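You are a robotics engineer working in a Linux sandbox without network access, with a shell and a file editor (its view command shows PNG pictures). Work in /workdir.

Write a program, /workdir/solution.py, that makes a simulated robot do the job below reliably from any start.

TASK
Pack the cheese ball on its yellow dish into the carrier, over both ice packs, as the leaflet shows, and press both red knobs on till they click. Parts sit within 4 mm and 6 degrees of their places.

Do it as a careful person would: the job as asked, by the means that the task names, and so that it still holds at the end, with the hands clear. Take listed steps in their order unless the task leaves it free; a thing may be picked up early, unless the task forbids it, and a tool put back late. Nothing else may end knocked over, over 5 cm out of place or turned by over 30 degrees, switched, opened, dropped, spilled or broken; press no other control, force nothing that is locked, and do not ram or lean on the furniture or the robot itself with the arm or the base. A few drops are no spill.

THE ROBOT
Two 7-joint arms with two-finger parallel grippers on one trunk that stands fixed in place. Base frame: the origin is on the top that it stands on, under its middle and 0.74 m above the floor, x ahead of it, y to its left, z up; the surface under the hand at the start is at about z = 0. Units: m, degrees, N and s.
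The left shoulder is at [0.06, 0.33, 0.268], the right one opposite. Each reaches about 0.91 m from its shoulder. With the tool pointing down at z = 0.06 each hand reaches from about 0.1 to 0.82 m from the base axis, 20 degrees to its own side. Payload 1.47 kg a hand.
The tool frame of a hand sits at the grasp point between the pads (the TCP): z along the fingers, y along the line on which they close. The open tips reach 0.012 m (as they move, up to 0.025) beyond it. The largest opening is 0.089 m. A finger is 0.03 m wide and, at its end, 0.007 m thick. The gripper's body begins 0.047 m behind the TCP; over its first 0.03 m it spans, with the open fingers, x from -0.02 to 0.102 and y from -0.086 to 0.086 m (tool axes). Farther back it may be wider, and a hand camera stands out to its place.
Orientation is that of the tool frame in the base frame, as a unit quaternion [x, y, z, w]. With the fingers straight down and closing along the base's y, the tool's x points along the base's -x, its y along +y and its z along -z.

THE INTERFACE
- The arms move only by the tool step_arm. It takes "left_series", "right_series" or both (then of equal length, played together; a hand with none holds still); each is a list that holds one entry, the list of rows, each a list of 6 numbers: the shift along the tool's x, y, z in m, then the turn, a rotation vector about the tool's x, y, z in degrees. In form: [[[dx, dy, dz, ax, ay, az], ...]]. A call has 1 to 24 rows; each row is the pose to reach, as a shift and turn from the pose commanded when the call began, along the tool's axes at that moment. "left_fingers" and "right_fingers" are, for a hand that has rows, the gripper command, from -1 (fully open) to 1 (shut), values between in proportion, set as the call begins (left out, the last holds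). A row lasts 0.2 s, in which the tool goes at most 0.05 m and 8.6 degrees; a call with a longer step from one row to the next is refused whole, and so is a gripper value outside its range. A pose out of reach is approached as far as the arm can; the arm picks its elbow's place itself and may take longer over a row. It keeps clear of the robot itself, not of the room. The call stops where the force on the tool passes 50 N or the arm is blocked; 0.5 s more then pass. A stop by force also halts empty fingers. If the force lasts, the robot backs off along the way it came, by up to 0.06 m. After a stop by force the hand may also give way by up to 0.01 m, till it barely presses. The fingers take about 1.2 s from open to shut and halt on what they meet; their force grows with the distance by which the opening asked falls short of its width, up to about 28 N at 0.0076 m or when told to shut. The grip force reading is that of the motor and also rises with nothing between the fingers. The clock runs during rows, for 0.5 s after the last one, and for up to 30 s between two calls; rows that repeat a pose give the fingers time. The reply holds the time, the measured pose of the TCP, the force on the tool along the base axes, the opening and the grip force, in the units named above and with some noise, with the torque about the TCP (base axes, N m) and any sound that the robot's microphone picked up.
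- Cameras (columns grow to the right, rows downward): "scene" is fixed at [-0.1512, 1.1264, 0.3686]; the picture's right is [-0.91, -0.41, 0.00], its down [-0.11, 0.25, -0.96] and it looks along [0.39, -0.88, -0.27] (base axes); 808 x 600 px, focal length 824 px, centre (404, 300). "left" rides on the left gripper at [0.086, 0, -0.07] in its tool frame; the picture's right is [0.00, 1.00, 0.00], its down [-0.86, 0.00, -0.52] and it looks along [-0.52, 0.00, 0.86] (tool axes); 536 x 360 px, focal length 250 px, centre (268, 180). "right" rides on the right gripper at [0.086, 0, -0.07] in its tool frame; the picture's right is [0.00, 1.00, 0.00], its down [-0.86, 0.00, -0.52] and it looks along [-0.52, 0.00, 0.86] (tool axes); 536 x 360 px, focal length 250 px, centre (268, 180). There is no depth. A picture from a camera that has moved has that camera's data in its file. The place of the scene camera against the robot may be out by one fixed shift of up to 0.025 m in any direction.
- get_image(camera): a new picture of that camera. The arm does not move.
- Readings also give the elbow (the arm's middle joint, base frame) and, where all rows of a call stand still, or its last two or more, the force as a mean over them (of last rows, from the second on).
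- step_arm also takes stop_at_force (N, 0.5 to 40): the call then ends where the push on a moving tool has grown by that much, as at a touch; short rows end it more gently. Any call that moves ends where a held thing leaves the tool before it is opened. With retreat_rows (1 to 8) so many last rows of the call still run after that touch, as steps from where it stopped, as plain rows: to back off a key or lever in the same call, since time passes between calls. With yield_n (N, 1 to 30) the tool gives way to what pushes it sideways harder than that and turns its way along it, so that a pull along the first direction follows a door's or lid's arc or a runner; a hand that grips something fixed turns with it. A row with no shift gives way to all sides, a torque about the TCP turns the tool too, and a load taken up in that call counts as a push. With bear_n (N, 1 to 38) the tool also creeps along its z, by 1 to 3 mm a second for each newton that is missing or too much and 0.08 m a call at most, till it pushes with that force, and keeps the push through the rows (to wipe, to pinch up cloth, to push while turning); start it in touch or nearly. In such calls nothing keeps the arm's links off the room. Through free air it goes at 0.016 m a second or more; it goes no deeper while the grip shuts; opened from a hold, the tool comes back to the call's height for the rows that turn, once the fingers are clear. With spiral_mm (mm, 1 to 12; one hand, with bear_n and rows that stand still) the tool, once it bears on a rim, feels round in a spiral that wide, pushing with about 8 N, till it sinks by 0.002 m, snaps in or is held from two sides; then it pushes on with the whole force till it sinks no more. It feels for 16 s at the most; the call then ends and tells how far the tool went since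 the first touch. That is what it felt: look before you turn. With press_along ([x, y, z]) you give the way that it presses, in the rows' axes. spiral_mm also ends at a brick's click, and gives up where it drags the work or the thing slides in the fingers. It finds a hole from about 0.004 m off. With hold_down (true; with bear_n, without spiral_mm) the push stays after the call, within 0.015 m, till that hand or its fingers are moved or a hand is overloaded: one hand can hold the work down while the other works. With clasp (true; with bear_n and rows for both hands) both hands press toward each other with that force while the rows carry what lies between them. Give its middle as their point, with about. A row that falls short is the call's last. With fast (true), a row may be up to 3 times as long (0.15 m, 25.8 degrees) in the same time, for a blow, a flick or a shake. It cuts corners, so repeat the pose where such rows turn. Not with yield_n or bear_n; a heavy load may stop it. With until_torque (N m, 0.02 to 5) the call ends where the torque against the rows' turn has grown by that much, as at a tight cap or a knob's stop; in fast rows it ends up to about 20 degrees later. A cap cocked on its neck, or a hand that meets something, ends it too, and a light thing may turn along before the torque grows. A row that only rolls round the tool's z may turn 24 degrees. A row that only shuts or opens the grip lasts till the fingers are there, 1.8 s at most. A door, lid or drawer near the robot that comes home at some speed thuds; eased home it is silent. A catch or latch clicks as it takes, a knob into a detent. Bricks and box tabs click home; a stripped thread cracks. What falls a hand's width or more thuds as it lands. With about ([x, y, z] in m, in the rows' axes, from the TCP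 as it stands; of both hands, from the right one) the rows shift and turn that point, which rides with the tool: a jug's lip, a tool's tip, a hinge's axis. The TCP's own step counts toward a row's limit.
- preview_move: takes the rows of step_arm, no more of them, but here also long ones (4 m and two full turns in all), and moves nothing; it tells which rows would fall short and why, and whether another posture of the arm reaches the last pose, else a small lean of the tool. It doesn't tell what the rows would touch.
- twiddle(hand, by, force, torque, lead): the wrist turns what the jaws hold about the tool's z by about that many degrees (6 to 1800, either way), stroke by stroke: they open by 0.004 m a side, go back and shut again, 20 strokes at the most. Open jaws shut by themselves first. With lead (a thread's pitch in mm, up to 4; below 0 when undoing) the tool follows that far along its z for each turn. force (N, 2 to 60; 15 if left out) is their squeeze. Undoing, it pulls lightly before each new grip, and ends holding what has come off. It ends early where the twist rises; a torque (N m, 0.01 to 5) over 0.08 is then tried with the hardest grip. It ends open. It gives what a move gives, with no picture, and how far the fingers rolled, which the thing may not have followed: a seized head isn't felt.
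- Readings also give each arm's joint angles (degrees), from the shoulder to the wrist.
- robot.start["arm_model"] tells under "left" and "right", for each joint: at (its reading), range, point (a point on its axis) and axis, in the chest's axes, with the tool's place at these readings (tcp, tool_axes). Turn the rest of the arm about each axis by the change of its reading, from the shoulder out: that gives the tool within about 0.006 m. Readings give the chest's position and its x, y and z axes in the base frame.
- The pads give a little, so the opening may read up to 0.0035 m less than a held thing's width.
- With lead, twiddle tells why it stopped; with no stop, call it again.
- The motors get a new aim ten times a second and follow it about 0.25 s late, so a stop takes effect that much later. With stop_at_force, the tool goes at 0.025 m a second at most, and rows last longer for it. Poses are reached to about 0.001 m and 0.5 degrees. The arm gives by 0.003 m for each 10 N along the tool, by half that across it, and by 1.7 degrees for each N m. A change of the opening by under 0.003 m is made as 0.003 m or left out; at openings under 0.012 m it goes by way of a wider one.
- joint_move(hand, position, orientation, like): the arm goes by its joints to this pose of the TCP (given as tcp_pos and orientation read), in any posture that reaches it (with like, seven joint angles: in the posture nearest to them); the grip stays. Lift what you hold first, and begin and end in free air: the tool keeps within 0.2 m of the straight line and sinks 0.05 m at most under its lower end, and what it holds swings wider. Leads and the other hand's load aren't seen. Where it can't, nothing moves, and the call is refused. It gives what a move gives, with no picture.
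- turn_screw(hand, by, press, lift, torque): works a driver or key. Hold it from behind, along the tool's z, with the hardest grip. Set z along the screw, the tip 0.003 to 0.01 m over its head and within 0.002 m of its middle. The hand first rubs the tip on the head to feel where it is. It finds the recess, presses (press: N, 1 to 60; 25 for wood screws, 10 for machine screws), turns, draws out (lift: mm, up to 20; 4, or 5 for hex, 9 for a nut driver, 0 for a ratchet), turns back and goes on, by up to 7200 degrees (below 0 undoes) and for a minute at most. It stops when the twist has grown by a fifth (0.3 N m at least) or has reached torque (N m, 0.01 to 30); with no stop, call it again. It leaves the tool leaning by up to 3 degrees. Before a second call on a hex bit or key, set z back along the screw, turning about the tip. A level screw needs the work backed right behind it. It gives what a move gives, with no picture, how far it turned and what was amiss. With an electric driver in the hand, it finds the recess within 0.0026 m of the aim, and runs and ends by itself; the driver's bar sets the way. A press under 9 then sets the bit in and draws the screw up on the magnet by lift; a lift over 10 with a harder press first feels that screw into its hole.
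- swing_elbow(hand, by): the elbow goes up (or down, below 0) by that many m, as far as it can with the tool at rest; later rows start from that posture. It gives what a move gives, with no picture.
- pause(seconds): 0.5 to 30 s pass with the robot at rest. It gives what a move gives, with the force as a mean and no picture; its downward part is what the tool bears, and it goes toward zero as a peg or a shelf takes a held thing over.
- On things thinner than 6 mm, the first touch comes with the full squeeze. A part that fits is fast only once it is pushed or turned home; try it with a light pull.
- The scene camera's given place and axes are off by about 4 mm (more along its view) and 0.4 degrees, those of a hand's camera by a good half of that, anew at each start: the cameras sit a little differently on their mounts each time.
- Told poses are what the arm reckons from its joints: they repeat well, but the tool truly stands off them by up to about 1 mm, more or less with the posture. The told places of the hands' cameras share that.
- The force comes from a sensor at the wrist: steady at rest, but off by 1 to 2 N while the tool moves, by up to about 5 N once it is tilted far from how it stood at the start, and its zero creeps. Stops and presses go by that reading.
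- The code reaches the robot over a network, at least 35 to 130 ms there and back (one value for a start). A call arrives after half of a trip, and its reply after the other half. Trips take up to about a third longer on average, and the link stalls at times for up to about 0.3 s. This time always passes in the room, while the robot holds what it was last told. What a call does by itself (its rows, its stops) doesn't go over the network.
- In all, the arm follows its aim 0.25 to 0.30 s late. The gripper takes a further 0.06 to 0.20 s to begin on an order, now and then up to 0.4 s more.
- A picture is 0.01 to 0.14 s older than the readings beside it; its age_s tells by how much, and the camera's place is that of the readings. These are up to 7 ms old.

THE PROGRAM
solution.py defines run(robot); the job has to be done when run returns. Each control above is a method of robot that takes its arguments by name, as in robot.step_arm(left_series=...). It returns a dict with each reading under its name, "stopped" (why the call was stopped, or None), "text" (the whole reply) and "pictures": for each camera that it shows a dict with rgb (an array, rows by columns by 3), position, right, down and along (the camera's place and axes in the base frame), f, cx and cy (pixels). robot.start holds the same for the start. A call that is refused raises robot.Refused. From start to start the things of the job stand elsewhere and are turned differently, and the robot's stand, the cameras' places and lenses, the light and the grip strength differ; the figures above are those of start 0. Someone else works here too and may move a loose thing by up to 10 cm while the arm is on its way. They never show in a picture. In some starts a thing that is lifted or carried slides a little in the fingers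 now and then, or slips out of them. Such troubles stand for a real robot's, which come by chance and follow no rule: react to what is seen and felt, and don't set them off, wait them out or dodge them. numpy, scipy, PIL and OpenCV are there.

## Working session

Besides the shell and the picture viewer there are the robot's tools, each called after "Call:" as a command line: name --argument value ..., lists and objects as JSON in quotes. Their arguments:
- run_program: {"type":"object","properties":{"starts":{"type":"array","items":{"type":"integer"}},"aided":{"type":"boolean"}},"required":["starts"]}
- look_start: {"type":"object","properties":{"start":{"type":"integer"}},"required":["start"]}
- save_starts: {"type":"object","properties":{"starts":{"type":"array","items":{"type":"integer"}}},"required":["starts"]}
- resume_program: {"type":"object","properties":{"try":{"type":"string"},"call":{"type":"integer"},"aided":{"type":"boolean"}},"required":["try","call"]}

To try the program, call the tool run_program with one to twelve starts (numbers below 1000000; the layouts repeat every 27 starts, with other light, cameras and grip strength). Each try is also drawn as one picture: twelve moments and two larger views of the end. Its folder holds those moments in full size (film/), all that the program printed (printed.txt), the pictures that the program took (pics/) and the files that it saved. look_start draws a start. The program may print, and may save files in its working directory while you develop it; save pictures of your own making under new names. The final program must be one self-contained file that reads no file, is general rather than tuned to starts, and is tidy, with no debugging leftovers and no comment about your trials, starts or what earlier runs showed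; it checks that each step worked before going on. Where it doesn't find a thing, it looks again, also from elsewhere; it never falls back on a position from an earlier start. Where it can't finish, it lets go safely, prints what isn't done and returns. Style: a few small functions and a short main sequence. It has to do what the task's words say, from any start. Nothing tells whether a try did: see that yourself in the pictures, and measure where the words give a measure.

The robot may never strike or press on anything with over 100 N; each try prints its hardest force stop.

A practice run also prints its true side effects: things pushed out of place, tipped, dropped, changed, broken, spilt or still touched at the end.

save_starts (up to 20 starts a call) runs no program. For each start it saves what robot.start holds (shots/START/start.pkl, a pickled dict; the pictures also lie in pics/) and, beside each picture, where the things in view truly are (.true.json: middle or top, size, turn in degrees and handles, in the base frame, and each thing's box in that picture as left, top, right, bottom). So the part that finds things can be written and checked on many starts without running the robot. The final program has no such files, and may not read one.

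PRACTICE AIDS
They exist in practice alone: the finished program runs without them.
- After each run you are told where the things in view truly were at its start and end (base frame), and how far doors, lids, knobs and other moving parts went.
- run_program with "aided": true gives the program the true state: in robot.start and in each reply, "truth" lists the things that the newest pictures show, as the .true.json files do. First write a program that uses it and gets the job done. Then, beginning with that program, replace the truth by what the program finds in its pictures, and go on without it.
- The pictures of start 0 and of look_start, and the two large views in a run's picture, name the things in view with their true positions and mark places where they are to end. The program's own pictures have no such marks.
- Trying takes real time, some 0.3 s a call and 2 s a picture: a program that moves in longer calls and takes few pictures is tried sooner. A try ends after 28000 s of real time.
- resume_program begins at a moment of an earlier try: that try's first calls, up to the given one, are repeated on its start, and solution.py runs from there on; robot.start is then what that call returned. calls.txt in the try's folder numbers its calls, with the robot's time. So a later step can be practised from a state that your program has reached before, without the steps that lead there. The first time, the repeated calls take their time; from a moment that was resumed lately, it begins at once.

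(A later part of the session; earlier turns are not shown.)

```bash
cd /workdir && sed -n 940,1290p solution.py
```

```text
            if share > .42 and allowed(part.middle()) and off_table == part.askew:
                shares[part] = share - .1 * part.askew
    best = max(shares, key=shares.get, default=None)
    if best and kind is PACK and print_side(views, best.frame) < 0:
        best.frame = best.frame @ rolled(180)
    return best


def table_edges(views):
    """Where the table top ends, as dark lines show it: its far edge, and its right and left edges."""
    def darkness(slope):
        return maximum_filter1d(np.maximum(np.convolve(slope, [1, 1, 0, -1, -1], "same"), 0), 3)
    slopes = edge_map(views, "white", 0)
    xs, ys, width = GRID[:, 0, 0], GRID[0, :, 1], round(TABLE_WIDTH / CELL)
    lines = darkness(slopes[1, (xs > 0) & (xs < .65)].mean(0))
    right = np.argmax(lines[:-width] * lines[width:] * (ys[:-width] < -.42) * (ys[width:] > .35))
    lines = darkness(slopes[0, :, right:right + width].mean(1))
    return xs[np.argmax(lines * (xs > .6))], ys[right], ys[right + width]


# ---------------------------------------------------------------- the workplace

TABLE = box((-9, 9), (-9, 9), (-1, 0))
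FEET = box((-9, .15), (-9, 9), (-1, 1))     # the strip of the table on which the robot stands
POLE = np.vstack([beads((0, 0, 0), (0, 0, .06), .045), beads((-.07, 0, .09), (.04, 0, .09), .025),
                  beads((0, 0, .1), (-.14, 0, .65), .022)])
ALOOF = .022        # a move that comes nearer than this to the other arm's limbs is refused
GLANCE = PARKED - (0, 0, 0, 0, 0, 22, 0)
ASIDE = np.array([80, -17, 22, 56, 0, 155, 0.0])        # folded back, out of the other arm's way
# Further places from which the right hand can look; the left hand takes their mirror images.
LOOKOUTS = [pose(.35, -.15, .42, 90) @ DOWN, pose(.3, -.45, .42, 135) @ DOWN, pose(.4, -.25, .35, 0) @ DOWN]


def furniture(far, right, left):
    """The walls along two of the table's edges, and the counter with the microwave beside the third."""
    return [box((far - .015, 9), (-9, 9), (-1, 9)), box((-9, 9), (-9, right + .015), (-1, 9)),
            box((far - .63, 9), (left - .02, 9), (-1, .17)), box((far - .54, 9), (left + .1, 9), (0, .47))]


def confines(arms):
    """Walls just beyond where the arms stand and where they park, to go by till the real ones have been seen."""
    balls = np.vstack([group for arm in arms for joints in (arm.joints, GLANCE) for group in arm.spheres(joints)])
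    right, left = np.min(balls[:, 1] - balls[:, 3]), np.max(balls[:, 1] + balls[:, 3])
    return [box((.56, 9), (-9, 9), (-1, .28)), box((-9, 9), (-9, right), (-1, 9)),
            box((-9, 9), (left, 9), (-1, .47))]


def of_kind(kind, parts):
    return [part for part in parts if part.kind is kind]


class Cell:
    """The arms, the room, and what is known of the parts."""

    def __init__(self, robot):
        self.arms = [Arm(robot, side) for side in ("left", "right")]
        self.room, self.edges, self.leaflet, self.base, self.loose = confines(self.arms), None, None, None, []
        # The seats that are still to be filled and those that are, as parts in the base's frame.
        self.todo, self.packed = [Part(kind, seat) for kind in ORDER for seat in kind.seats], []
        self.clicks = 0

    def contents(self):
        """The packed parts, where they are in the room."""
        return [Part(seat.kind, self.base.frame @ seat.frame) for seat in self.packed]

    def book(self, part, slack=1.0):
        """Counts a part as packed if it sits in a free seat, and tells whether it does."""
        for seat, frame in itertools.product(of_kind(part.kind, self.todo), part.twins()):
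            home = self.base.frame @ seat.frame
            if max(apart(frame, home) / .003, (frame - home)[2, 3] / .0022, gap(frame, home)[1] / 2) < slack:
                self.todo.remove(seat)
                self.packed.append(seat)
                self.loose = [other for other in self.loose if other is not part]
                return True
        return False

    def space(self, arm, part=None, at_base=False):
        """What an arm has to keep clear of; its fingers may go to the part and to the base that it works on."""
        carrier = [self.base] + self.contents() if self.base else []
        work = (carrier if at_base else []) + [other for other in self.loose if other is part]
        rest = [other for other in carrier + self.loose if other not in work]
        other = self.arms[arm is self.arms[0]]
        robot = np.vstack([POLE, *other.spheres(other.joints)])
        robot[:, 3] += np.where(robot[:, 2] > CRUISE, ALOOF, .01)
        return dict(solid=self.room + [b for each in rest for b in each.boxes()],
                    work=[TABLE] + [b for each in work for b in each.boxes()], robot=robot)

    def on_table(self, frame, margin=0.0):
        far, right, left = self.edges
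        return margin - .06 < frame[0, 3] < far - margin and right + margin < frame[1, 3] < left - margin

    def park(self):
        for arm in self.arms:
            arm.travel([PARKED], self.space(arm))

    def make_way(self):
        """Folds the parked arms back where the walls leave room for that; tells whether one has moved."""
        idle = [arm for arm in self.arms if gap(arm.at, arm.tool(PARKED))[0] < .01
                and arm.clearance(ASIDE[None], self.space(arm))[0] > .01]
        for arm in idle:
            arm.travel([ASIDE], self.space(arm))
        return bool(idle)

    def overviews(self):
        """Parks both arms and yields ever more pictures of the table."""
        self.park()
        views = []
        for arm in self.arms:
            if arm.opening < WIDE_OPEN - .005:
                arm.set_fingers(WIDE_OPEN)
            for posture in (GLANCE, PARKED):
                arm.swing(posture)
                views.append(arm.look())
        yield views
        for lookout in LOOKOUTS:
            for arm in self.arms:
                cost, run = arm.station([arm.mirror @ lookout @ arm.mirror], self.space(arm))
                if cost < 1:
                    arm.travel(run, self.space(arm))
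                    views.append(arm.look())
                    self.park()
            yield views

    def find_room(self, views):
        """Finds the leaflet and the table's edges, once; tells whether they are known."""
        self.leaflet = self.leaflet or next(iter(detect(views, LEAFLET, 1, lambda frame: True)), None)
        if self.leaflet:
            for view in views:
                view.hide(self.leaflet)
            self.edges = self.edges or table_edges(views)
            self.room = furniture(*self.edges) + self.leaflet.boxes()
        return bool(self.leaflet)

    def find_base(self, views):
        """Finds the base, keeping its ends as they were first named; tells whether it shows."""
        found = detect(views, CLOSED if of_kind(DOME, self.packed) else BASE, 1, self.on_table)
        if found and self.base:
            self.base.frame = min(found[0].twins(), key=lambda frame: gap(frame, self.base.frame)[1])
        elif found:
            self.base = found[0]
        return bool(found)

    def find_loose(self, views):
        """Finds the parts that are still to be packed; tells whether all of them show."""
        for view, part in itertools.product(views, [self.base, *self.contents()]):
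            view.hide(part)
        self.loose = [part for kind in ORDER if of_kind(kind, self.todo)
                      for part in detect(views, kind, len(of_kind(kind, self.todo)), self.on_table)]
        return len(self.loose) == len(self.todo)

    def survey(self, thorough=False):
        """Finds the room, the base and the loose parts, looking from more places while some do not show."""
        for views in itertools.islice(self.overviews(), thorough, None):
            views = copy.deepcopy(views)
            if self.find_room(views):
                shows = self.find_base(views)
                if self.base and self.find_loose(views) and shows:
                    return
        if not self.base:
            raise Trouble("the carrier's base is nowhere to be seen")

    def close_views(self, kind, place):
        """Pictures of a place from close by and from up to three sides, by the arm that gets there best."""
        top, stands = kind.beads(pose())[:, 2].max(), []
        for arm, yaw, height in itertools.product(self.arms, range(0, 360, 30), (.09, .15, .22)):
            tool = pose(*place[:2, 3], top + height, yaw) @ DOWN @ pose(x=.02)
            cost, run = arm.station([arm.top_of(tool), tool], self.space(arm))
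            if cost < np.inf:
                stands.append((cost + 9 * height, arm, yaw, run))
        stands.sort(key=lambda stand: stand[0])
        views, yaws = [], []
        for cost, arm, yaw, run in stands:
            if len(views) == 3 or cost > stands[0][0] + 1.8:
                break
            if arm is stands[0][1] and all(abs(wrap(yaw - other)) > 45 for other in yaws):
                arm.travel(run, self.space(arm))
                views.append(arm.look())
                views[-1].hide(self.leaflet)
                yaws.append(yaw)
        self.park()
        return views

    def inspect(self, kind, place, allowed):
        """Takes a close look at a place and returns the part of this kind that lies there, if one does."""
        views = self.close_views(kind, place)
        part = identify(views, kind, self.base, lambda frame: allowed(frame) and apart(frame, place) < .16)
        if part and apart(part.frame, self.base.frame) < .15:
            base = Part(GUIDE, self.base.frame)
            if fit(views, {part: ASKEW if part.askew else RESTING, base: RESTING}, [part])[base] > .42:
                self.base.frame = base.frame
        return part

    def search(self, kind, places):
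        """Looks closely how the parts of a kind lie: where they seem to be, at these places or on the base."""
        seen, found, visited, count = of_kind(kind, self.loose), [], [], len(of_kind(kind, self.todo))

        def new(frame):
            return all(apart(frame, part.middle()) > .02 for part in found + of_kind(kind, self.contents()))

        for place in [part.frame for part in seen] + places + [self.base.frame]:
            if len(found) < count and new(place) and all(apart(place, other) > .02 for other in visited):
                visited.append(place)
                found += filter(None, [self.inspect(kind, place, new)])
        found += [part for part in seen if new(part.middle())]
        self.loose = [part for part in self.loose if part not in seen] + found[:count]

    def way_out(self, part):
        """The level shift that takes a part farthest into the open without brushing anything."""
        obstacles, points = self.space(self.arms[0], part)["solid"] + [FEET], part.kind.beads(part.frame)[:, :3]

        def room(shift):
            rooms = box_distance(points + np.linspace(0, shift, 7)[:, None], obstacles).min(1)
            return rooms[-1] - 10 * max(0, min(rooms[0], .005) - rooms.min())
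        return max(ring(.06, 0), key=room)

    def free_spots(self, kind):
        """Poses on the table where a part could be set down, the roomiest and most central first."""
        obstacles = self.space(self.arms[0])["solid"] + [FEET]
        spots = []
        for x, y, yaw in itertools.product(np.arange(.2, .55, .04), np.arange(-.7, .71, .04),
                                           range(0, kind.period, 45)):
            room = box_distance(kind.beads(pose(x, y, 0, yaw))[:, :3], obstacles).min()
            if room > .025 and self.on_table(pose(x, y), .12):
                spots.append((abs(y) - 4 * min(room, .1), x, y, yaw))
        return [pose(x, y, 0, yaw) for _, x, y, yaw in sorted(spots)]


# ---------------------------------------------------------------- planning

NEAR = .03      # the height over a part, or over its place, from which the last look is taken
PLAY = .029     # the play between the open fingers and a part on the table
SNUG = .012     # the same for a part that lies close to something else


@dataclass
class Berth:
    """Where a part is taken up or put down, with the postures at cruising height and just above it."""
    cost: float
    frame: np.ndarray = None
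    postures: np.ndarray = None
    seat: np.ndarray = None     # the same frame as seen from the base, if it is a seat
    opening: float = 0.0


@dataclass
class Transfer:
    """One way to take a part from where it is to a goal."""
    cost: float
    arm: Arm
    part: Part
    hold: Hold
    source: Berth
    goal: Berth


def vantage(tool, kind):
    """The pose over a seat from which the base is seen well."""
    return pose(*kind.back * tool[:2, 0], kind.lift) @ tool


def berth(arm, kind, hold, places, space, play):
    """The one of these places (frame, seat) at which the arm stands best with this hold."""
    best, load, opening = Berth(np.inf), kind.beads(inv(hold.tool)), min(hold.width + play, .075)
    tips = block((-.015, .015), (-opening / 2, opening / 2), [tip_reach(hold.width)])
    for frame, seat in places:
        tool = frame @ hold.tool
        if tilt_of(tool) < 110 or abs(tool[2, 1]) > .6 or carry(tool, tips)[:, 2].min() < 0:
            continue
        hover = raised(tool, kind.lift) if seat is None else vantage(tool, kind)
        cost, run = arm.station([arm.top_of(hover, load), hover, tool], space, opening)
        if cost + 3 * abs(tool[2, 1]) < best.cost:
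            best = Berth(cost + 3 * abs(tool[2, 1]), frame, run[:-1], seat, opening)
    return best


def source_of(cell, arm, part, hold):
    """Where the arm stands best to take up a part with this hold, its fingers well open if there is room."""
    if part.held:
        return Berth(0 if arm.held is part else np.inf)
    places, options = [(frame, None) for frame in part.twins()], [(0, PLAY, False), (1, SNUG, False)]
    if part.askew:      # the fingers may have to reach into the carrier
        options.append((5, part.kind.slack, True))
    for extra, play, at_base in options:
        source = berth(arm, part.kind, hold, places, cell.space(arm, part, at_base), play)
        if source.cost < np.inf:
            return replace(source, cost=source.cost + extra)
    return Berth(np.inf)


def ways_to_take(cell, parts):
    """The ways in which one of these parts can be taken up, as transfers without a goal, the plainest first."""
    ways = [(arm, part, hold) for part in parts for arm in cell.arms
            for hold in ([Hold(0, inv(part.frame), arm.width)] if part.held else part.kind.holds())]
    for arm, part, hold in sorted(ways, key=lambda way: way[2].cost):
        source = source_of(cell, arm, part, hold)
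        if source.cost < np.inf:
            yield Transfer(hold.cost + source.cost, arm, part, hold, source, None)


def cheapest(cell, ways, places):
    """The easiest transfer to one of these places, or None."""
    best, seats = None, places[0][1] is not None
    for way in ways:
        if best and way.hold.cost > best.cost:
            break
        kind, space = way.part.kind, cell.space(way.arm, way.part, at_base=seats)
        goal = berth(way.arm, kind, way.hold, places, space, kind.slack if seats else PLAY)
        if way.cost + goal.cost < (best.cost if best else np.inf):
            best = replace(way, cost=way.cost + goal.cost, goal=goal)
    return best


def detour(cell, part, seats):
    """A transfer to a free spot on the table from which the part can get to a seat, or None."""
    kind, ways, later = part.kind, list(ways_to_take(cell, [part])), copy.copy(cell)
    later.loose = [other for other in cell.loose if other is not part]
    for (rank, rest), spot in itertools.product(enumerate(kind.rests), later.free_spots(kind)[:20]):
        stages = [[(frame @ each, None) for frame in Part(kind, spot).twins()]
                  for each in (rest, *kind.rests[:min(rank, 2)][::-1])]
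        first = last = cheapest(cell, ways, stages[0])
        for places in stages[1:] + [seats]:
            last = last and cheapest(later, ways_to_take(later, [Part(kind, last.goal.frame)]), places)
        if last:
            return first
    return None


def plan(cell, parts, by_table=False):
    """The next transfer of one of these parts, to a seat or else by way of the table, or None."""
    kind = parts[0].kind
    seats = [(cell.base.frame @ seat.frame @ pose(yaw=yaw), seat.frame @ pose(yaw=yaw))
             for seat in of_kind(kind, cell.todo) for yaw in kind.turns]
    ready = [part for part in parts if part.held or tilt_of(part.frame) < 45]
    transfer = None if by_table else cheapest(cell, ways_to_take(cell, ready), seats)
    if not (transfer and transfer.cost < 2) and cell.make_way():
        return plan(cell, parts, by_table)
    for part in parts:
        transfer = transfer or detour(cell, part, seats)
    return transfer


def touchdown(cell, part, shift):
    """The best way to set shut fingertips on top of a part and draw it along: (cost, arm, postures)."""
    top, ways = part.kind.beads(part.frame)[:, 2].max(), []
    spots = (0, -.045, .045) if part.kind is PACK else (0,)
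    for arm, x, yaw, lean in itertools.product(cell.arms, spots, range(0, 360, 30), (0, -25, 25, -40, 40)):
        tips = pose(*carry(part.middle(), (x, 0, 0))[:2], top, yaw_of(cell.base.frame) + yaw)
        tool = tips @ DOWN @ pose(roll=lean) @ pose(z=-tip_reach(0))
        hover = raised(tool, NEAR)
        cost, run = arm.station([arm.top_of(hover), hover, tool, pose(*shift) @ tool], cell.space(arm, part), 0)
        ways.append((cost + abs(lean) / 25 + 25 * abs(x), arm, run))
```

```bash
cd /workdir && sed -n 1290,1583p solution.py
```

```text
        ways.append((cost + abs(lean) / 25 + 25 * abs(x), arm, run))
    return min(ways, key=lambda way: way[0])


# ---------------------------------------------------------------- handling

# Where a part is tried in turn, beside where its seat was seen, if it does not go down.
HOPS = [(0, 0), (.002, 0), (-.002, 0), (.001, .0017), (-.001, -.0017), (-.001, .0017), (.001, -.0017),
        (.004, 0), (-.004, 0)]
# How far toward the base's middle the fingers are tried in turn, to get between its wall and a part in it.
INSETS = (.002, .0035, .0005, .005, -.001)


def follow(views, spreads, screens=(), reaches=(22, 14, 8, 5, 3, 2)):
    """Corrects the poses of parts from close by, and checks that they are about where they were."""
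    before = {part: part.frame for part in spreads}
    shares = fit(views[-1:], spreads, screens, reaches)
    for part in spreads:
        if shares[part] < .25 or gap(part.frame, before[part])[0] > .025:
            part.frame = before[part]
            raise Trouble(f"the {part.kind.name} is not where it was")
    if len(views) > 1:
        fit(views, spreads, screens, (4, 3, 2))


def note_grip(arm):
    """Finds how a part sits in the fingers, and notes that for later."""
    view = arm.look()
    fit([view], {arm.held: IN_HAND}, (), (16, 8, 4, 2))
    arm.gripped, arm.mount = arm.held.frame, MOUNT @ nudge(view.error)


def check_grip(arm):
    """Takes a picture and finds the held part's new pose if it has slid or swung in the fingers."""
    view, part, shares = arm.look(), arm.held, {}
    steady = copy.copy(view)
    steady.camera = view.tool @ arm.mount
    pivot = Part(part.kind, arm.gripped, held=True).pivot()
    for drop, swing in itertools.product((0, .008), (0,) if part.kind is KNOB else (0, -7, 7, -15, 15, -25, 25)):
        slid = Part(part.kind, pivot @ pose(z=-drop, pitch=swing) @ inv(pivot) @ arm.gripped, held=True)
        shares[slid] = fit([steady], {slid: SLIDING}, (), (12, 8, 4, 2), FIXED)[slid] - .1 * bool(drop or swing)
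    best = max(shares, key=shares.get).frame
    shift, angle = gap(best, arm.gripped)
    part.frame = best if shift > .0015 or angle > 2 else arm.gripped
    return view


def leeway(arms, part):
    """The shift that takes a part off the foot of an arm, if it lies against one."""
    for arm in arms:
        away = part.kind.beads(part.frame)[:, :2] - arm.root[:2, 3]
        away = away[np.linalg.norm(away, axis=1).argmin()]
        if np.linalg.norm(away) < .085:
            return pose(*.012 * away / np.linalg.norm(away))
    return pose()


def enclose(arm, near, tool, shifts):
    """Lowers the open fingers round a part, trying these level shifts in turn; tells whether they got there."""
    for shift in shifts:
        aim = pose(*shift) @ tool
        if not arm.glide(pose(*shift) @ near, aim, stride=.003, stop_at_force=8) or gap(arm.at, aim)[0] < .002:
            return True
        arm.glide(near)
    return False


def pick(cell, transfer):
    """Takes a part up, by sight, and checks that the fingers have it."""
    arm, part, hold, kind = transfer.arm, transfer.part, transfer.hold, transfer.part.kind
    part.frame, views = transfer.source.frame, []
    arm.set_fingers(transfer.source.opening)
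    arm.travel(transfer.source.postures, cell.space(arm, part))
    for height in (kind.lift, NEAR):
        views.append(arm.look())
        follow(views, {part: ASKEW if part.askew else RESTING})
        tool = part.frame @ hold.tool
        near = pose(*-NEAR * tool[2, 1] * tool[:3, 1]) @ raised(tool, NEAR)
        if height > NEAR:
            arm.glide(raised(near, height - NEAR), near)
    inward = tool[:2, 1] * np.sign(tool[:2, 1] @ (cell.base.frame - tool)[:2, 3])
    if enclose(arm, near, tool, np.outer(INSETS if part.lies_over(cell.base) else 0, inward)):
        arm.set_fingers(0)
    if abs(arm.opening - hold.width) > .003:
        arm.set_fingers(transfer.source.opening)
        arm.glide(raised(tool, kind.lift))
        raise Trouble(f"the fingers missed the {kind.name}")
    away = leeway(cell.arms, part) @ arm.at
    cell.loose.remove(part)
    arm.held, arm.width, part.frame, part.held = part, hold.width, inv(hold.tool), True
    note_grip(arm)
    arm.glide(raised(away, .003), raised(away, kind.lift), stride=.008)


def drag(cell, part):
    """Draws a part that the fingers cannot get round into the open, if they can get on top of it."""
    shift = cell.way_out(part)
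    cost, arm, postures = touchdown(cell, part, shift)
    if cost < np.inf:
        arm.set_fingers(0)
        arm.travel(postures[:2], cell.space(arm, part))
        if arm.glide(raised(arm.tool(postures[2]), -.005), stride=.002, stop_at_force=4):
            arm.bear(8, 20, shift)
        arm.glide(raised(arm.at, NEAR))


def bring(cell, transfer):
    """Carries the held part over its goal; if it has swung in the fingers, the goal is chosen anew."""
    arm, part = transfer.arm, transfer.part
    for _ in range(3):
        arm.travel(transfer.goal.postures, cell.space(arm, at_base=transfer.goal.seat is not None))
        check_grip(arm)
        if gap(part.frame, inv(transfer.hold.tool))[1] < 6:
            return transfer.goal
        transfer = plan(cell, [part], by_table=transfer.goal.seat is None)
        if not transfer:
            break
    raise Trouble(f"the {part.kind.name} keeps moving in the fingers")


def height_over(arm, frame):
    return (arm.at @ arm.held.frame - frame)[2, 3]


def lower(arm, frame, start=NEAR):
    """Lowers the held part to this frame till it touches."""
    tool = frame @ inv(arm.held.frame)
    arm.glide(raised(tool, start), raised(tool, -.01), stride=.002, stop_at_force=5)


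def sink(arm, frame):
    """Lowers the held part into its seat, trying a little to each side if it does not go down."""
    start = NEAR
    for x, y in HOPS:
        lower(arm, frame @ pose(x, y), start)
        if height_over(arm, frame) < .004:
            if arm.held.kind.tuck:
                arm.glide(pose(*-arm.held.kind.tuck * frame[:3, 0]) @ arm.at, stride=.001)
            return True
        start = height_over(arm, frame) + .005
        arm.glide(raised(arm.at, .005))
    return False


def thread(arm, frame):
    """Lowers the held knob onto its pin, feeling for the pin if it does not go on at once."""
    lower(arm, frame)
    for way in (dict(yield_n=1), dict(spiral_mm=4)):
        if height_over(arm, frame) > .006:
            arm.bear(8, 15, **way)
    return height_over(arm, frame) < .006


def release(arm, opening):
    """Lets the held part go and draws the hand up."""
    kind = arm.let_go(opening).kind
    arm.glide(raised(arm.at, kind.lift), vantage(arm.at, kind), stride=.008)


def seat(cell, arm, goal):
    """Brings the held part down into its seat, by sight and by feel, and tells whether it went home."""
    part, base, views = arm.held, Part(GUIDE, cell.base.frame), []
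    for height in (part.kind.lift, NEAR):
        views.append(check_grip(arm))
        follow(views, {part: IN_HAND, base: RESTING}, [part])
        tool = base.frame @ goal.seat @ inv(part.frame)
        if height > NEAR:
            arm.glide(raised(tool, height), raised(tool, NEAR), stop_at_force=5)
    cell.base.frame, arm.heard = base.frame, ""
    if (thread if part.kind is KNOB else sink)(arm, base.frame @ goal.seat):
        return True
    arm.glide(raised(arm.at, .02), raised(tool, part.kind.lift), vantage(tool, part.kind))
    return False


def press(arm):
    """Presses straight down, harder each time till a click is heard, eases off, and tells whether one was."""
    def clicked():
        return "snap" in arm.heard or "click" in arm.heard
    for force in (12, 24, 37):
        if not clicked():
            arm.bear(force)
    arm.bear(2)
    return clicked()


def fasten(arm, opening):
    """Presses the held knob on, then on its head if it has not clicked; tells whether it has."""
    knob, clicked = arm.held, press(arm)
    release(arm, opening)
    if not clicked:
        head = pose(*carry(knob.frame, (0, 0, .022)), yaw_of(arm.at @ DOWN)) @ DOWN @ pose(z=-tip_reach(0))
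        arm.set_fingers(0)
        arm.glide(raised(head, .02), raised(head, -.005), stride=.002, stop_at_force=5)
        clicked = press(arm)
        arm.glide(raised(arm.at, KNOB.lift))
    return clicked


def place(cell, transfer):
    """Puts the held part where the transfer leads, and books it as packed once it is seen or heard to be."""
    arm, part, kind, goal = transfer.arm, transfer.part, transfer.part.kind, bring(cell, transfer)
    if goal.seat is None:
        lower(arm, goal.frame)
        release(arm, goal.opening)
        part.frame, part.askew = goal.frame, False
        cell.loose.append(part)
        return
    if not any(seat(cell, arm, goal) for _ in range(2)):
        raise Trouble(f"the {kind.name} does not go home")
    if kind is KNOB:
        cell.clicks += fasten(arm, goal.opening)
        part.frame = cell.base.frame @ goal.seat
    else:
        release(arm, goal.opening)
        base, part.frame = Part(GUIDE, cell.base.frame), cell.base.frame @ goal.seat
        follow([arm.look()], {part: SET_DOWN, base: RESTING}, [part], (8, 5, 3, 2))
        cell.base.frame = base.frame
    if not cell.book(part, slack=3 if kind is KNOB else 1.7):
        raise Trouble(f"the {kind.name} seems to sit off its place")


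def move(cell, parts, by_table=False):
    """Takes one of these parts a step further; if it is left standing on its end, it is laid flat at once."""
    transfer, first = plan(cell, parts, by_table), parts[0]
    if not transfer:
        if first.kind in (PACK, KNOB) and not (first.held or first.lies_over(cell.base)):
            drag(cell, first)
        raise Trouble(f"the {first.kind.name} could not be taken to its place as it lay")
    if not transfer.part.held:
        pick(cell, transfer)
    place(cell, transfer)
    if tilt_of(transfer.part.frame) > 45 and transfer.part.middle()[2, 3] > .05:
        cell.park()
        move(cell, [transfer.part])


def put_aside(cell):
    """Sets a part that is still held down on the table."""
    for arm in cell.arms:
        if arm.held:
            move(cell, [arm.held], by_table=True)


def pack(cell, kind):
    """Packs the parts of one kind; after a mishap it starts afresh, with a closer look at how they lie."""
    parts, mishaps = [], 0
    for _ in range(16):
        try:
            put_aside(cell)
            cell.survey(thorough=mishaps > 3)
            if mishaps or not of_kind(kind, cell.loose):
                cell.search(kind, [part.frame for part in parts])
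                for part in of_kind(kind, cell.loose):
                    if part.askew and kind is not KNOB:
                        cell.book(part)
            parts = of_kind(kind, cell.loose) or parts
            if of_kind(kind, cell.loose):
                move(cell, [part for part in parts if part.askew] or parts)
            elif of_kind(kind, cell.todo):
                raise Trouble(f"the {kind.name} is nowhere to be seen")
        except Trouble as trouble:
            print(f"Trying again: {trouble}.")
            mishaps += 1
        if not of_kind(kind, cell.todo):
            return
    raise Trouble(f"the {kind.name} could not be packed")


def withdraw(cell):
    """Sets down what is still held, on a free spot or else right below the hand, and parks the arms."""
    for attempt in range(4):
        try:
            for arm in cell.arms:
                if arm.held and attempt > 1:
                    arm.glide(raised(arm.at, -arm.at[2, 3]), stop_at_force=5)
                    release(arm, arm.width + SNUG)
            put_aside(cell)
            cell.park()
            return
        except Trouble as trouble:
            print(f"Trying again: {trouble}.")
    print("The arms could not be parked.")


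def run(robot):
    cell = Cell(robot)
    try:
        for kind in ORDER:
            pack(cell, kind)
        print("The carrier is packed." if cell.clicks == 2 else "All parts are in, but a knob has not clicked.")
    except Trouble as trouble:
        print(f"Giving up: {trouble}. Not packed: {', '.join(seat.kind.name for seat in cell.todo)}.")
    withdraw(cell)
```

Call:
run_program --starts '[412,413,414,415,416,417,418,419,420,421,422,423]'

```text
start 412: the program ran to its end; ended at 491 s after 327 calls; force stops 0; side effects: none; picture: runs/038_start412/film.png
truly, at the start (base frame, m): carrier base middle [0.369, -0.11, 0.031], turned -88.0 degrees; ice pack middle [0.11, -0.027, 0.011], turned -95.0 degrees; ice pack middle [0.146, 0.175, 0.011], turned 104.0 degrees; carrier shelf middle [0.513, -0.489, 0.018], turned -12.0 degrees; cheese ball dish middle [0.202, -0.22, 0.047], turned 93.0 degrees; carrier dome middle [0.428, 0.283, 0.068], turned -6.0 degrees; locking knob middle [0.314, -0.464, 0.011], turned -21.0 degrees; locking knob middle [0.266, -0.606, 0.011], turned 13.0 degrees; leaflet middle [0.636, -0.104, 0.133], turned -90.0 degrees
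truly, at the end (base frame, m): carrier base middle [0.37, -0.108, 0.031], turned -88.0 degrees; ice pack middle [0.41, -0.107, 0.016], turned 92.0 degrees; carrier shelf middle [0.37, -0.11, 0.048], turned -88.0 degrees; cheese ball dish middle [0.37, -0.109, 0.081], turned -88.0 degrees; carrier dome middle [0.37, -0.109, 0.11], turned -88.0 degrees; locking knob middle [0.374, -0.241, 0.058], turned -90.0 degrees; locking knob middle [0.365, 0.025, 0.058], turned 46.0 degrees
The carrier is packed.

start 413: the program ran to its end; ended at 601 s after 386 calls; force stops 0; side effects: none; picture: runs/038_start413/film.png
truly, at the start (base frame, m): carrier base middle [0.409, -0.052, 0.031], turned -87.0 degrees; ice pack middle [0.159, 0.028, 0.011], turned 163.0 degrees; ice pack middle [0.189, 0.176, 0.011], turned -96.0 degrees; carrier shelf middle [0.419, -0.396, 0.018], turned -91.0 degrees; cheese ball dish middle [0.151, -0.545, 0.047], turned 9.0 degrees; carrier dome middle [0.471, 0.309, 0.068], turned -177.0 degrees; locking knob middle [0.442, -0.567, 0.011], turned 120.0 degrees; locking knob middle [0.256, -0.241, 0.011], turned -53.0 degrees; leaflet middle [0.643, -0.094, 0.133], turned -90.0 degrees
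truly, at the end (base frame, m): carrier base middle [0.407, -0.052, 0.031], turned -87.0 degrees; ice pack middle [0.448, -0.05, 0.016], turned -87.0 degrees; ice pack middle [0.369, -0.055, 0.016], turned 93.0 degrees; carrier shelf middle [0.407, -0.054, 0.048], turned 93.0 degrees; cheese ball dish middle [0.408, -0.053, 0.081], turned -87.0 degrees; carrier dome middle [0.407, -0.052, 0.11], turned -87.0 degrees; locking knob middle [0.415, -0.185, 0.058], turned 13.0 degrees; locking knob middle [0.4, 0.081, 0.058], turned -40.0 degrees
Trying again: the dish is not where it was.
The carrier is packed.

start 414: the program ran to its end; ended at 150 s after 152 calls; force stops 0; side effects: none; picture: runs/038_start414/film.png
truly, at the start (base frame, m): carrier base middle [0.4, 0.181, 0.031], turned -87.0 degrees; ice pack middle [0.16, 0.153, 0.011], turned 46.0 degrees; ice pack middle [0.213, 0.379, 0.011], turned -104.0 degrees; carrier shelf middle [0.519, -0.244, 0.018], turned -158.0 degrees; cheese ball dish middle [0.219, -0.086, 0.047], turned -142.0 degrees; carrier dome middle [0.368, 0.513, 0.068], turned 86.0 degrees; locking knob middle [0.298, -0.37, 0.011], turned 163.0 degrees; locking knob middle [0.253, -0.297, 0.011], turned 13.0 degrees; leaflet middle [0.632, 0.111, 0.133], turned -95.0 degrees
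truly, at the end (base frame, m): carrier base middle [0.403, 0.182, 0.031], turned -87.0 degrees; ice pack middle [0.442, 0.183, 0.016], turned 93.0 degrees; ice pack middle [0.213, 0.379, 0.011], turned -104.0 degrees; carrier shelf middle [0.519, -0.244, 0.018], turned -158.0 degrees; cheese ball dish middle [0.219, -0.086, 0.047], turned -142.0 degrees; carrier dome middle [0.368, 0.513, 0.068], turned 86.0 degrees; locking knob middle [0.253, -0.297, 0.011], turned 13.0 degrees
truly, parts that move: microwave time dial turns from 0 (shut) to 330 (open) degrees: 0 at the start, 0 to 0 on the way, 0 at the end
Trying again: the right arm refused a move: it found no way there; nothing moved.
Trying again: the left arm refused a move: it found no way there; nothing moved.
Trying again: the left arm refused a move: it found no way there; nothing moved.
Trying again: the left arm refused a move: it found no way there; nothing moved.
Trying again: the left arm refused a move: it found no way there; nothing moved.
Trying again: the left arm refused a move: it found no way there; nothing moved.
Trying again: the left arm refused a move: it found no way there; nothing moved.
Trying again: the left arm refused a move: it found no way there; nothing moved.
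Trying again: the left arm refused a move: it found no way there; nothing moved.
Trying again: the left arm refused a move: it found no way there; nothing moved.
Trying again: the left arm refused a move: it found no way there; nothing moved.
Trying again: the left arm refused a move: it found no way there; nothing moved.
Trying again: the left arm refused a move: it found no way there; nothing moved.
Trying again: the left arm refused a move: it found no way there; nothing moved.
Trying again: the left arm refused a move: it found no way there; nothing moved.
Giving up: the ice pack could not be packed. Not packed: ice pack, shelf, dish, dome, knob, knob.
Trying again: the left arm refused a move: it found no way there; nothing moved.
Trying again: the left arm refused a move: it found no way there; nothing moved.
Trying again: the left arm refused a move: it found no way there; nothing moved.
Trying again: the left arm refused a move: it found no way there; nothing moved.
The arms could not be parked.

start 415: the program ran to its end; ended at 638 s after 402 calls; force stops 0; side effects: none; picture: runs/038_start415/film.png
truly, at the start (base frame, m): carrier base middle [0.418, -0.185, 0.031], turned -86.0 degrees; ice pack middle [0.17, -0.022, 0.011], turned -3.0 degrees; ice pack middle [0.239, 0.114, 0.011], turned -92.0 degrees; carrier shelf middle [0.505, -0.542, 0.018], turned -76.0 degrees; cheese ball dish middle [0.263, -0.453, 0.047], turned -16.0 degrees; carrier dome middle [0.529, 0.207, 0.068], turned -15.0 degrees; locking knob middle [0.13, -0.573, 0.011], turned 87.0 degrees; locking knob middle [0.403, -0.724, 0.011], turned -160.0 degrees; leaflet middle [0.641, -0.175, 0.133], turned -89.0 degrees
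truly, at the end (base frame, m): carrier base middle [0.418, -0.186, 0.031], turned -86.0 degrees; ice pack middle [0.379, -0.189, 0.016], turned -86.0 degrees; ice pack middle [0.458, -0.182, 0.016], turned 94.0 degrees; carrier shelf middle [0.418, -0.187, 0.048], turned 94.0 degrees; cheese ball dish middle [0.419, -0.186, 0.081], turned -86.0 degrees; carrier dome middle [0.417, -0.187, 0.11], turned -86.0 degrees; locking knob middle [0.428, -0.318, 0.058], turned 41.0 degrees; locking knob middle [0.408, -0.053, 0.058], turned -146.0 degrees; microwave start button middle [0.3, 0.51, 0.219], slid to -0.0 (shut 0.0, open 0.002)
truly, parts that move: microwave start button slides from 0 (shut) to 2 (open) mm: -0 at the start, -0 to -0 on the way, -0 at the end
Trying again: the ice pack is not where it was.
The carrier is packed.

start 416: the program ran to its end; ended at 685 s after 432 calls; force stops 0; side effects: none; picture: runs/038_start416/film.png
truly, at the start (base frame, m): carrier base middle [0.355, -0.191, 0.031], turned -171.0 degrees; ice pack middle [0.19, -0.006, 0.011], turned 21.0 degrees; ice pack middle [0.155, 0.181, 0.011], turned 163.0 degrees; carrier shelf middle [0.527, -0.636, 0.018], turned 8.0 degrees; cheese ball dish middle [0.293, -0.425, 0.047], turned 36.0 degrees; carrier dome middle [0.471, 0.199, 0.068], turned 136.0 degrees; locking knob middle [0.356, -0.56, 0.011], turned -154.0 degrees; locking knob middle [0.165, -0.548, 0.011], turned 79.0 degrees; leaflet middle [0.636, -0.204, 0.133], turned -90.0 degrees
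truly, at the end (base frame, m): carrier base middle [0.355, -0.191, 0.031], turned -171.0 degrees; carrier shelf middle [0.356, -0.191, 0.048], turned -171.0 degrees; cheese ball dish middle [0.356, -0.191, 0.081], turned 10.0 degrees; carrier dome middle [0.356, -0.191, 0.11], turned -171.0 degrees; locking knob middle [0.486, -0.17, 0.058], turned -165.0 degrees; locking knob middle [0.224, -0.212, 0.058], turned -153.0 degrees; microwave start button middle [0.3, 0.51, 0.219], slid to -0.0 (shut 0.0, open 0.002)
truly, parts that move: microwave start button slides from 0 (shut) to 2 (open) mm: -0 at the start, -0 to -0 on the way, -0 at the end
Trying again: the dish slipped out of the fingers.
Trying again: the dish slipped out of the fingers.
The carrier is packed.

start 417: the program ran to its end; ended at 528 s after 336 calls; force stops 0; side effects: none; picture: runs/038_start417/film.png
truly, at the start (base frame, m): carrier base middle [0.382, 0.049, 0.031], turned -90.0 degrees; ice pack middle [0.193, 0.326, 0.011], turned -138.0 degrees; ice pack middle [0.214, 0.512, 0.011], turned -42.0 degrees; carrier shelf middle [0.388, -0.273, 0.018], turned -167.0 degrees; cheese ball dish middle [0.189, 0.079, 0.047], turned -165.0 degrees; carrier dome middle [0.526, 0.398, 0.068], turned 155.0 degrees; locking knob middle [0.259, -0.083, 0.011], turned 164.0 degrees; microwave start button middle [0.299, 0.76, 0.219], slid to -0.0 (shut 0.0, open 0.002); leaflet middle [0.628, 0.017, 0.133], turned -91.0 degrees; microwave time dial middle [0.29, 0.782, 0.327], turned to 0.0 degrees (shut 0.0, open 330.0)
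truly, at the end (base frame, m): carrier base middle [0.382, 0.048, 0.031], turned -90.0 degrees; ice pack middle [0.421, 0.046, 0.016], turned 90.0 degrees; ice pack middle [0.343, 0.047, 0.016], turned 89.0 degrees; carrier shelf middle [0.382, 0.049, 0.048], turned 90.0 degrees; cheese ball dish middle [0.382, 0.048, 0.081], turned -91.0 degrees; carrier dome middle [0.382, 0.047, 0.11], turned -90.0 degrees; locking knob middle [0.381, -0.085, 0.058], turned -145.0 degrees; locking knob middle [0.382, 0.181, 0.058], turned 156.0 degrees
truly, parts that move: microwave start button slides from 0 (shut) to 2 (open) mm: -0 at the start, -0 to -0 on the way, -0 at the end; microwave time dial turns from 0 (shut) to 330 (open) degrees: 0 at the start, 0 to 0 on the way, 0 at the end
The carrier is packed.

start 418: the program ran to its end; ended at 620 s after 396 calls; force stops 0; side effects: none; picture: runs/038_start418/film.png
truly, at the start (base frame, m): carrier base middle [0.325, -0.144, 0.031], turned 1.0 degrees; ice pack middle [0.268, 0.117, 0.011], turned -93.0 degrees; ice pack middle [0.144, 0.158, 0.011], turned 47.0 degrees; carrier shelf middle [0.452, -0.513, 0.018], turned 102.0 degrees; cheese ball dish middle [0.205, -0.368, 0.047], turned 92.0 degrees; carrier dome middle [0.424, 0.273, 0.068], turned -80.0 degrees; locking knob middle [0.197, -0.533, 0.011], turned -90.0 degrees; locking knob middle [0.148, -0.485, 0.011], turned -57.0 degrees; leaflet middle [0.623, -0.12, 0.133], turned -92.0 degrees
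truly, at the end (base frame, m): carrier base middle [0.326, -0.144, 0.031], turned 1.0 degrees; carrier shelf middle [0.328, -0.144, 0.048], turned 1.0 degrees; cheese ball dish middle [0.327, -0.145, 0.081], turned 1.0 degrees; carrier dome middle [0.327, -0.144, 0.11], turned -179.0 degrees; locking knob middle [0.459, -0.142, 0.058], turned -34.0 degrees; locking knob middle [0.193, -0.146, 0.058], turned 169.0 degrees
truly, parts that move: microwave time dial turns from 0 (shut) to 330 (open) degrees: 0 at the start, 0 to 0 on the way, 0 at the end
Trying again: the dome is not where it was.
The carrier is packed.

start 419: the program ran to its end; ended at 547 s after 335 calls; force stops 0; side effects: none; picture: runs/038_start419/film.png
truly, at the start (base frame, m): carrier base middle [0.396, -0.125, 0.031], turned -84.0 degrees; ice pack middle [0.122, -0.066, 0.011], turned -120.0 degrees; ice pack middle [0.253, 0.208, 0.011], turned -2.0 degrees; carrier shelf middle [0.589, -0.48, 0.018], turned -75.0 degrees; cheese ball dish middle [0.198, -0.308, 0.047], turned 72.0 degrees; carrier dome middle [0.437, 0.256, 0.068], turned -90.0 degrees; locking knob middle [0.403, -0.4, 0.011], turned 72.0 degrees; leaflet middle [0.65, -0.109, 0.133], turned -90.0 degrees
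truly, at the end (base frame, m): carrier base middle [0.395, -0.126, 0.031], turned -84.0 degrees; ice pack middle [0.435, -0.123, 0.016], turned 96.0 degrees; carrier shelf middle [0.395, -0.127, 0.048], turned 96.0 degrees; cheese ball dish middle [0.396, -0.126, 0.081], turned 96.0 degrees; carrier dome middle [0.396, -0.127, 0.11], turned -84.0 degrees; locking knob middle [0.409, -0.259, 0.058], turned -32.0 degrees; locking knob middle [0.381, 0.006, 0.058], turned -148.0 degrees
The carrier is packed.

start 420: the program ran to its end; ended at 514 s after 328 calls; force stops 0; side effects: none; picture: runs/038_start420/film.png
truly, at the start (base frame, m): carrier base middle [0.376, -0.109, 0.031], turned -92.0 degrees; ice pack middle [0.175, 0.117, 0.011], turned 172.0 degrees; ice pack middle [0.209, 0.279, 0.011], turned -31.0 degrees; carrier shelf middle [0.39, -0.484, 0.018], turned -43.0 degrees; cheese ball dish middle [0.182, -0.18, 0.047], turned 164.0 degrees; carrier dome middle [0.426, 0.263, 0.068], turned -88.0 degrees; locking knob middle [0.347, -0.3, 0.011], turned -36.0 degrees; leaflet middle [0.642, -0.124, 0.133], turned -91.0 degrees
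truly, at the end (base frame, m): carrier base middle [0.377, -0.108, 0.031], turned -92.0 degrees; ice pack middle [0.416, -0.109, 0.016], turned -92.0 degrees; carrier shelf middle [0.377, -0.109, 0.048], turned -92.0 degrees; cheese ball dish middle [0.377, -0.108, 0.081], turned -92.0 degrees; carrier dome middle [0.378, -0.109, 0.11], turned 87.0 degrees; locking knob middle [0.383, 0.025, 0.058], turned 6.0 degrees; locking knob middle [0.372, -0.241, 0.058], turned -48.0 degrees
The carrier is packed.

start 421: the program ran to its end; ended at 522 s after 333 calls; force stops 0; side effects: none; picture: runs/038_start421/film.png
truly, at the start (base frame, m): carrier base middle [0.367, 0.048, 0.031], turned -92.0 degrees; ice pack middle [0.225, 0.225, 0.011], turned 84.0 degrees; ice pack middle [0.16, 0.507, 0.011], turned 61.0 degrees; carrier shelf middle [0.508, -0.25, 0.018], turned 20.0 degrees; cheese ball dish middle [0.248, -0.381, 0.047], turned -79.0 degrees; carrier dome middle [0.389, 0.381, 0.068], turned -86.0 degrees; locking knob middle [0.291, -0.267, 0.011], turned 166.0 degrees; locking knob middle [0.282, -0.149, 0.011], turned -79.0 degrees; leaflet middle [0.635, 0.108, 0.133], turned -87.0 degrees
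truly, at the end (base frame, m): carrier base middle [0.367, 0.047, 0.031], turned -92.0 degrees; ice pack middle [0.407, 0.046, 0.016], turned 88.0 degrees; ice pack middle [0.328, 0.049, 0.016], turned -92.0 degrees; carrier shelf middle [0.368, 0.047, 0.048], turned -93.0 degrees; cheese ball dish middle [0.368, 0.047, 0.081], turned -93.0 degrees; carrier dome middle [0.368, 0.046, 0.11], turned 88.0 degrees; locking knob middle [0.373, 0.18, 0.058], turned -146.0 degrees; locking knob middle [0.362, -0.085, 0.058], turned -131.0 degrees
truly, parts that move: microwave time dial turns from 0 (shut) to 330 (open) degrees: 0 at the start, 0 to 0 on the way, 0 at the end; microwave start button slides from 0 (shut) to 2 (open) mm: -0 at the start, -0 to -0 on the way, -0 at the end; microwave stop button slides from 0 (shut) to 2 (open) mm: -0 at the start, -0 to -0 on the way, -0 at the end
The carrier is packed.

start 422: the program ran to its end; ended at 512 s after 328 calls; force stops 0; side effects: none; picture: runs/038_start422/film.png
truly, at the start (base frame, m): carrier base middle [0.394, 0.016, 0.031], turned -84.0 degrees; ice pack middle [0.226, 0.118, 0.011], turned 96.0 degrees; ice pack middle [0.226, 0.383, 0.011], turned -45.0 degrees; carrier shelf middle [0.255, -0.411, 0.018], turned -114.0 degrees; cheese ball dish middle [0.14, -0.068, 0.047], turned -67.0 degrees; carrier dome middle [0.572, 0.345, 0.068], turned -177.0 degrees; locking knob middle [0.256, -0.212, 0.011], turned 102.0 degrees; locking knob middle [0.352, -0.215, 0.011], turned -60.0 degrees; leaflet middle [0.625, -0.042, 0.133], turned -86.0 degrees
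truly, at the end (base frame, m): carrier base middle [0.395, 0.017, 0.031], turned -83.0 degrees; ice pack middle [0.435, 0.022, 0.016], turned 96.0 degrees; ice pack middle [0.357, 0.014, 0.016], turned 97.0 degrees; carrier shelf middle [0.395, 0.019, 0.048], turned -83.0 degrees; cheese ball dish middle [0.396, 0.017, 0.081], turned 97.0 degrees; carrier dome middle [0.395, 0.017, 0.11], turned 97.0 degrees; locking knob middle [0.38, 0.149, 0.058], turned 179.0 degrees; locking knob middle [0.411, -0.115, 0.058], turned -164.0 degrees
truly, parts that move: microwave start button slides from 0 (shut) to 2 (open) mm: -0 at the start, -0 to -0 on the way, -0 at the end; microwave time dial turns from 0 (shut) to 330 (open) degrees: 0 at the start, 0 to 0 on the way, 0 at the end; microwave stop button slides from 0 (shut) to 2 (open) mm: -0 at the start, -0 to -0 on the way, -0 at the end
The carrier is packed.

start 423: the program ran to its end; ended at 494 s after 329 calls; force stops 0; side effects: none; picture: runs/038_start423/film.png
truly, at the start (base frame, m): carrier base middle [0.409, -0.094, 0.031], turned -80.0 degrees; ice pack middle [0.199, -0.026, 0.011], turned 141.0 degrees; ice pack middle [0.074, 0.143, 0.011], turned -5.0 degrees; carrier shelf middle [0.413, -0.434, 0.018], turned -169.0 degrees; cheese ball dish middle [0.188, -0.478, 0.047], turned 133.0 degrees; carrier dome middle [0.413, 0.293, 0.068], turned -87.0 degrees; locking knob middle [0.227, -0.18, 0.011], turned 172.0 degrees; locking knob middle [0.251, -0.246, 0.011], turned -136.0 degrees; leaflet middle [0.636, -0.104, 0.133], turned -90.0 degrees
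truly, at the end (base frame, m): carrier base middle [0.411, -0.096, 0.031], turned -80.0 degrees; ice pack middle [0.45, -0.088, 0.016], turned -81.0 degrees; carrier shelf middle [0.411, -0.097, 0.048], turned 100.0 degrees; cheese ball dish middle [0.412, -0.095, 0.081], turned 100.0 degrees; carrier dome middle [0.411, -0.096, 0.11], turned -81.0 degrees; locking knob middle [0.389, 0.035, 0.058], turned -28.0 degrees; locking knob middle [0.433, -0.227, 0.058], turned 72.0 degrees
truly, parts that move: microwave time dial turns from 0 (shut) to 330 (open) degrees: 0 at the start, 0 to 0 on the way, 0 at the end; microwave start button slides from 0 (shut) to 2 (open) mm: -0 at the start, -0 to -0 on the way, -0 at the end; microwave stop button slides from 0 (shut) to 2 (open) mm: -0 at the start, -0 to -0 on the way, -0 at the end
The carrier is packed.
```

```bash
cd /workdir && sed -n 420,520p solution.py && cut -c1-260 runs/038_start414/calls.txt | sed -n 50,110p
```

```text
            needed = np.minimum(np.min(tight + margin / 40 * away, 1), margin)
            return (self.steady(line, ends, rise) and not self.shuns(line[away.min(1) > 10], 5).any()
                    and np.all(self.clearance(line, space, self.opening, load) > needed))

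        dice, nodes = np.random.default_rng(len(self.shunned)), [start, goal]
        for margin, rise in ((.02, .06), (.02, .15), (.01, .25), (0, 1)):
            verdicts = {}
            for _ in range(3):
                path = shortest(nodes, passable, verdicts)
                if path:
                    return path
                more = [self.waypoint(start + share * (goal - start), level, dice) for share in dice.random(20)]
                nodes += [node for node in more if node is not None and passable(node, node)]
        self.shun(goal)
        raise Trouble(f"there is no free way for the {self.side} arm")

    def turn_to(self, joints, splits=2):
        """One move by the joints; if it is refused, it is tried in halves."""
        tool = self.tool(joints)
        try:
            return self.note(self.robot.joint_move(
                hand=self.side, position=tool[:3, 3].tolist(), like=joints.tolist(),
                orientation=Rotation.from_matrix(tool[:3, :3]).as_quat().tolist()))
        except self.robot.Refused as refusal:
            if splits:
                return self.turn_to((self.joints + joints) / 2, splits - 1) or self.turn_to(joints, splits - 1)
            self.shun(joints)
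            raise Trouble(f"the {self.side} arm refused a move: {refusal}") from None

    def swing(self, goal):
        """Goes to a posture by the joints, in pieces short enough to keep to the planned line."""
        way = np.abs(goal - self.joints)
        if way.max() < 1 or (way.max() < 12 and gap(self.at, self.tool(goal))[0] < .003):
            return
        for joints in np.linspace(self.joints, goal, int(np.max(way / ([60] * 6 + [120]))) + 2)[1:]:
            before = self.joints
            stopped = self.turn_to(joints)
            if stopped:
                self.shun(self.joints)
                self.turn_to(before)
                raise Trouble(f"the {self.side} arm was stopped on its way")

    def travel(self, postures, space):
        """Rises, crosses the table to the first of these postures and feels its way down to the last."""
        top = self.top_of(self.at, self.load)
        top = self.joints if top is self.at else self.nearest(top, self.joints)
        if top is None:
            raise Trouble(f"the {self.side} arm cannot rise")
        for joints in self.route(top, postures[0], space):
            self.swing(joints)
        top, goal = self.at, self.tool(postures[-1])
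        if gap(top, goal)[0] > .005 and self.glide(goal, stop_at_force=8):
            self.glide(top)
            raise Trouble(f"the {self.side} hand met something on its way down")


# ---------------------------------------------------------------- the parts

def ring(radius, z, x=0.0, y=0.0, count=24):
    angle = np.linspace(0, 2 * np.pi, count, endpoint=False)
    return np.c_[x + radius * np.cos(angle), y + radius * np.sin(angle), np.full(count, z)]


def slab(half_x, half_y, corner, *heights):
    """Level rectangles with rounded corners, one at each height."""
    return np.vstack([ring(corner, z, sx * (half_x - corner), sy * (half_y - corner), 20)
                      for z in heights for sx in (1, -1) for sy in (1, -1)])


def orb(radius, x, z):
    return np.vstack([ring(radius * np.cos(a), z + radius * np.sin(a), x, count=20)
                      for a in np.linspace(-1.4, 1.4, 11)])


def block(xs, ys, zs):
    return np.array(list(itertools.product(xs, ys, zs)), float)


def piece(colour, *corners):
    """The convex hull of these corners in one colour; a "cover" only hides what lies behind it."""
    return [(colour, np.vstack(corners))]


def pair(colour, *corners):
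    """A piece and its twin half a turn away."""
    return [(colour, np.vstack(corners) * (s, s, 1)) for s in (1, -1)]


def box(xs, ys, zs):
    """A box between these bounds as (pose, half sizes)."""
    low, high = np.transpose([xs, ys, zs])
    return pose(*(low + high) / 2), (high - low) / 2


def upright(half_x, half_y, top):
    return box((-half_x, half_x), (-half_y, half_y), (0, top))


def rolled(degrees):
    """A turn of an ice pack or a knob about its own x, at half its height."""
    return pose(z=.0106, roll=degrees) @ pose(z=-.0106)
50 82.2 s joint_move
51 84.3 s joint_move
52 85.5 s joint_move
53 86.6 s pause
54 86.6 s get_image
55 88.0 s joint_move
56 89.1 s pause
57 89.1 s get_image
58 91.5 s step_arm
59 92.7 s joint_move
60 93.7 s pause
61 93.8 s get_image
62 95.0 s joint_move
63 96.1 s pause
64 96.1 s get_image
65 104.1 s joint_move
66 105.9 s joint_move
67 107.8 s joint_move
68 109.4 s joint_move
69 114.6 s step_arm
70 116.8 s joint_move
71 118.1 s joint_move
72 119.1 s joint_move
73 121.6 s joint_move
74 123.7 s joint_move
75 124.8 s joint_move
76 125.7 s joint_move
77 127.9 s joint_move
78 129.0 s joint_move
79 130.8 s joint_move
80 132.6 s joint_move
81 133.6 s joint_move
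82 134.8 s joint_move
83 135.8 s joint_move
84 136.7 s joint_move
85 138.0 s joint_move
86 139.0 s joint_move
87 140.0 s joint_move
88 141.3 s joint_move
89 142.4 s joint_move
90 143.4 s joint_move
91 144.7 s joint_move
92 145.6 s joint_move
93 146.5 s joint_move
94 147.4 s joint_move
95 148.3 s joint_move
```

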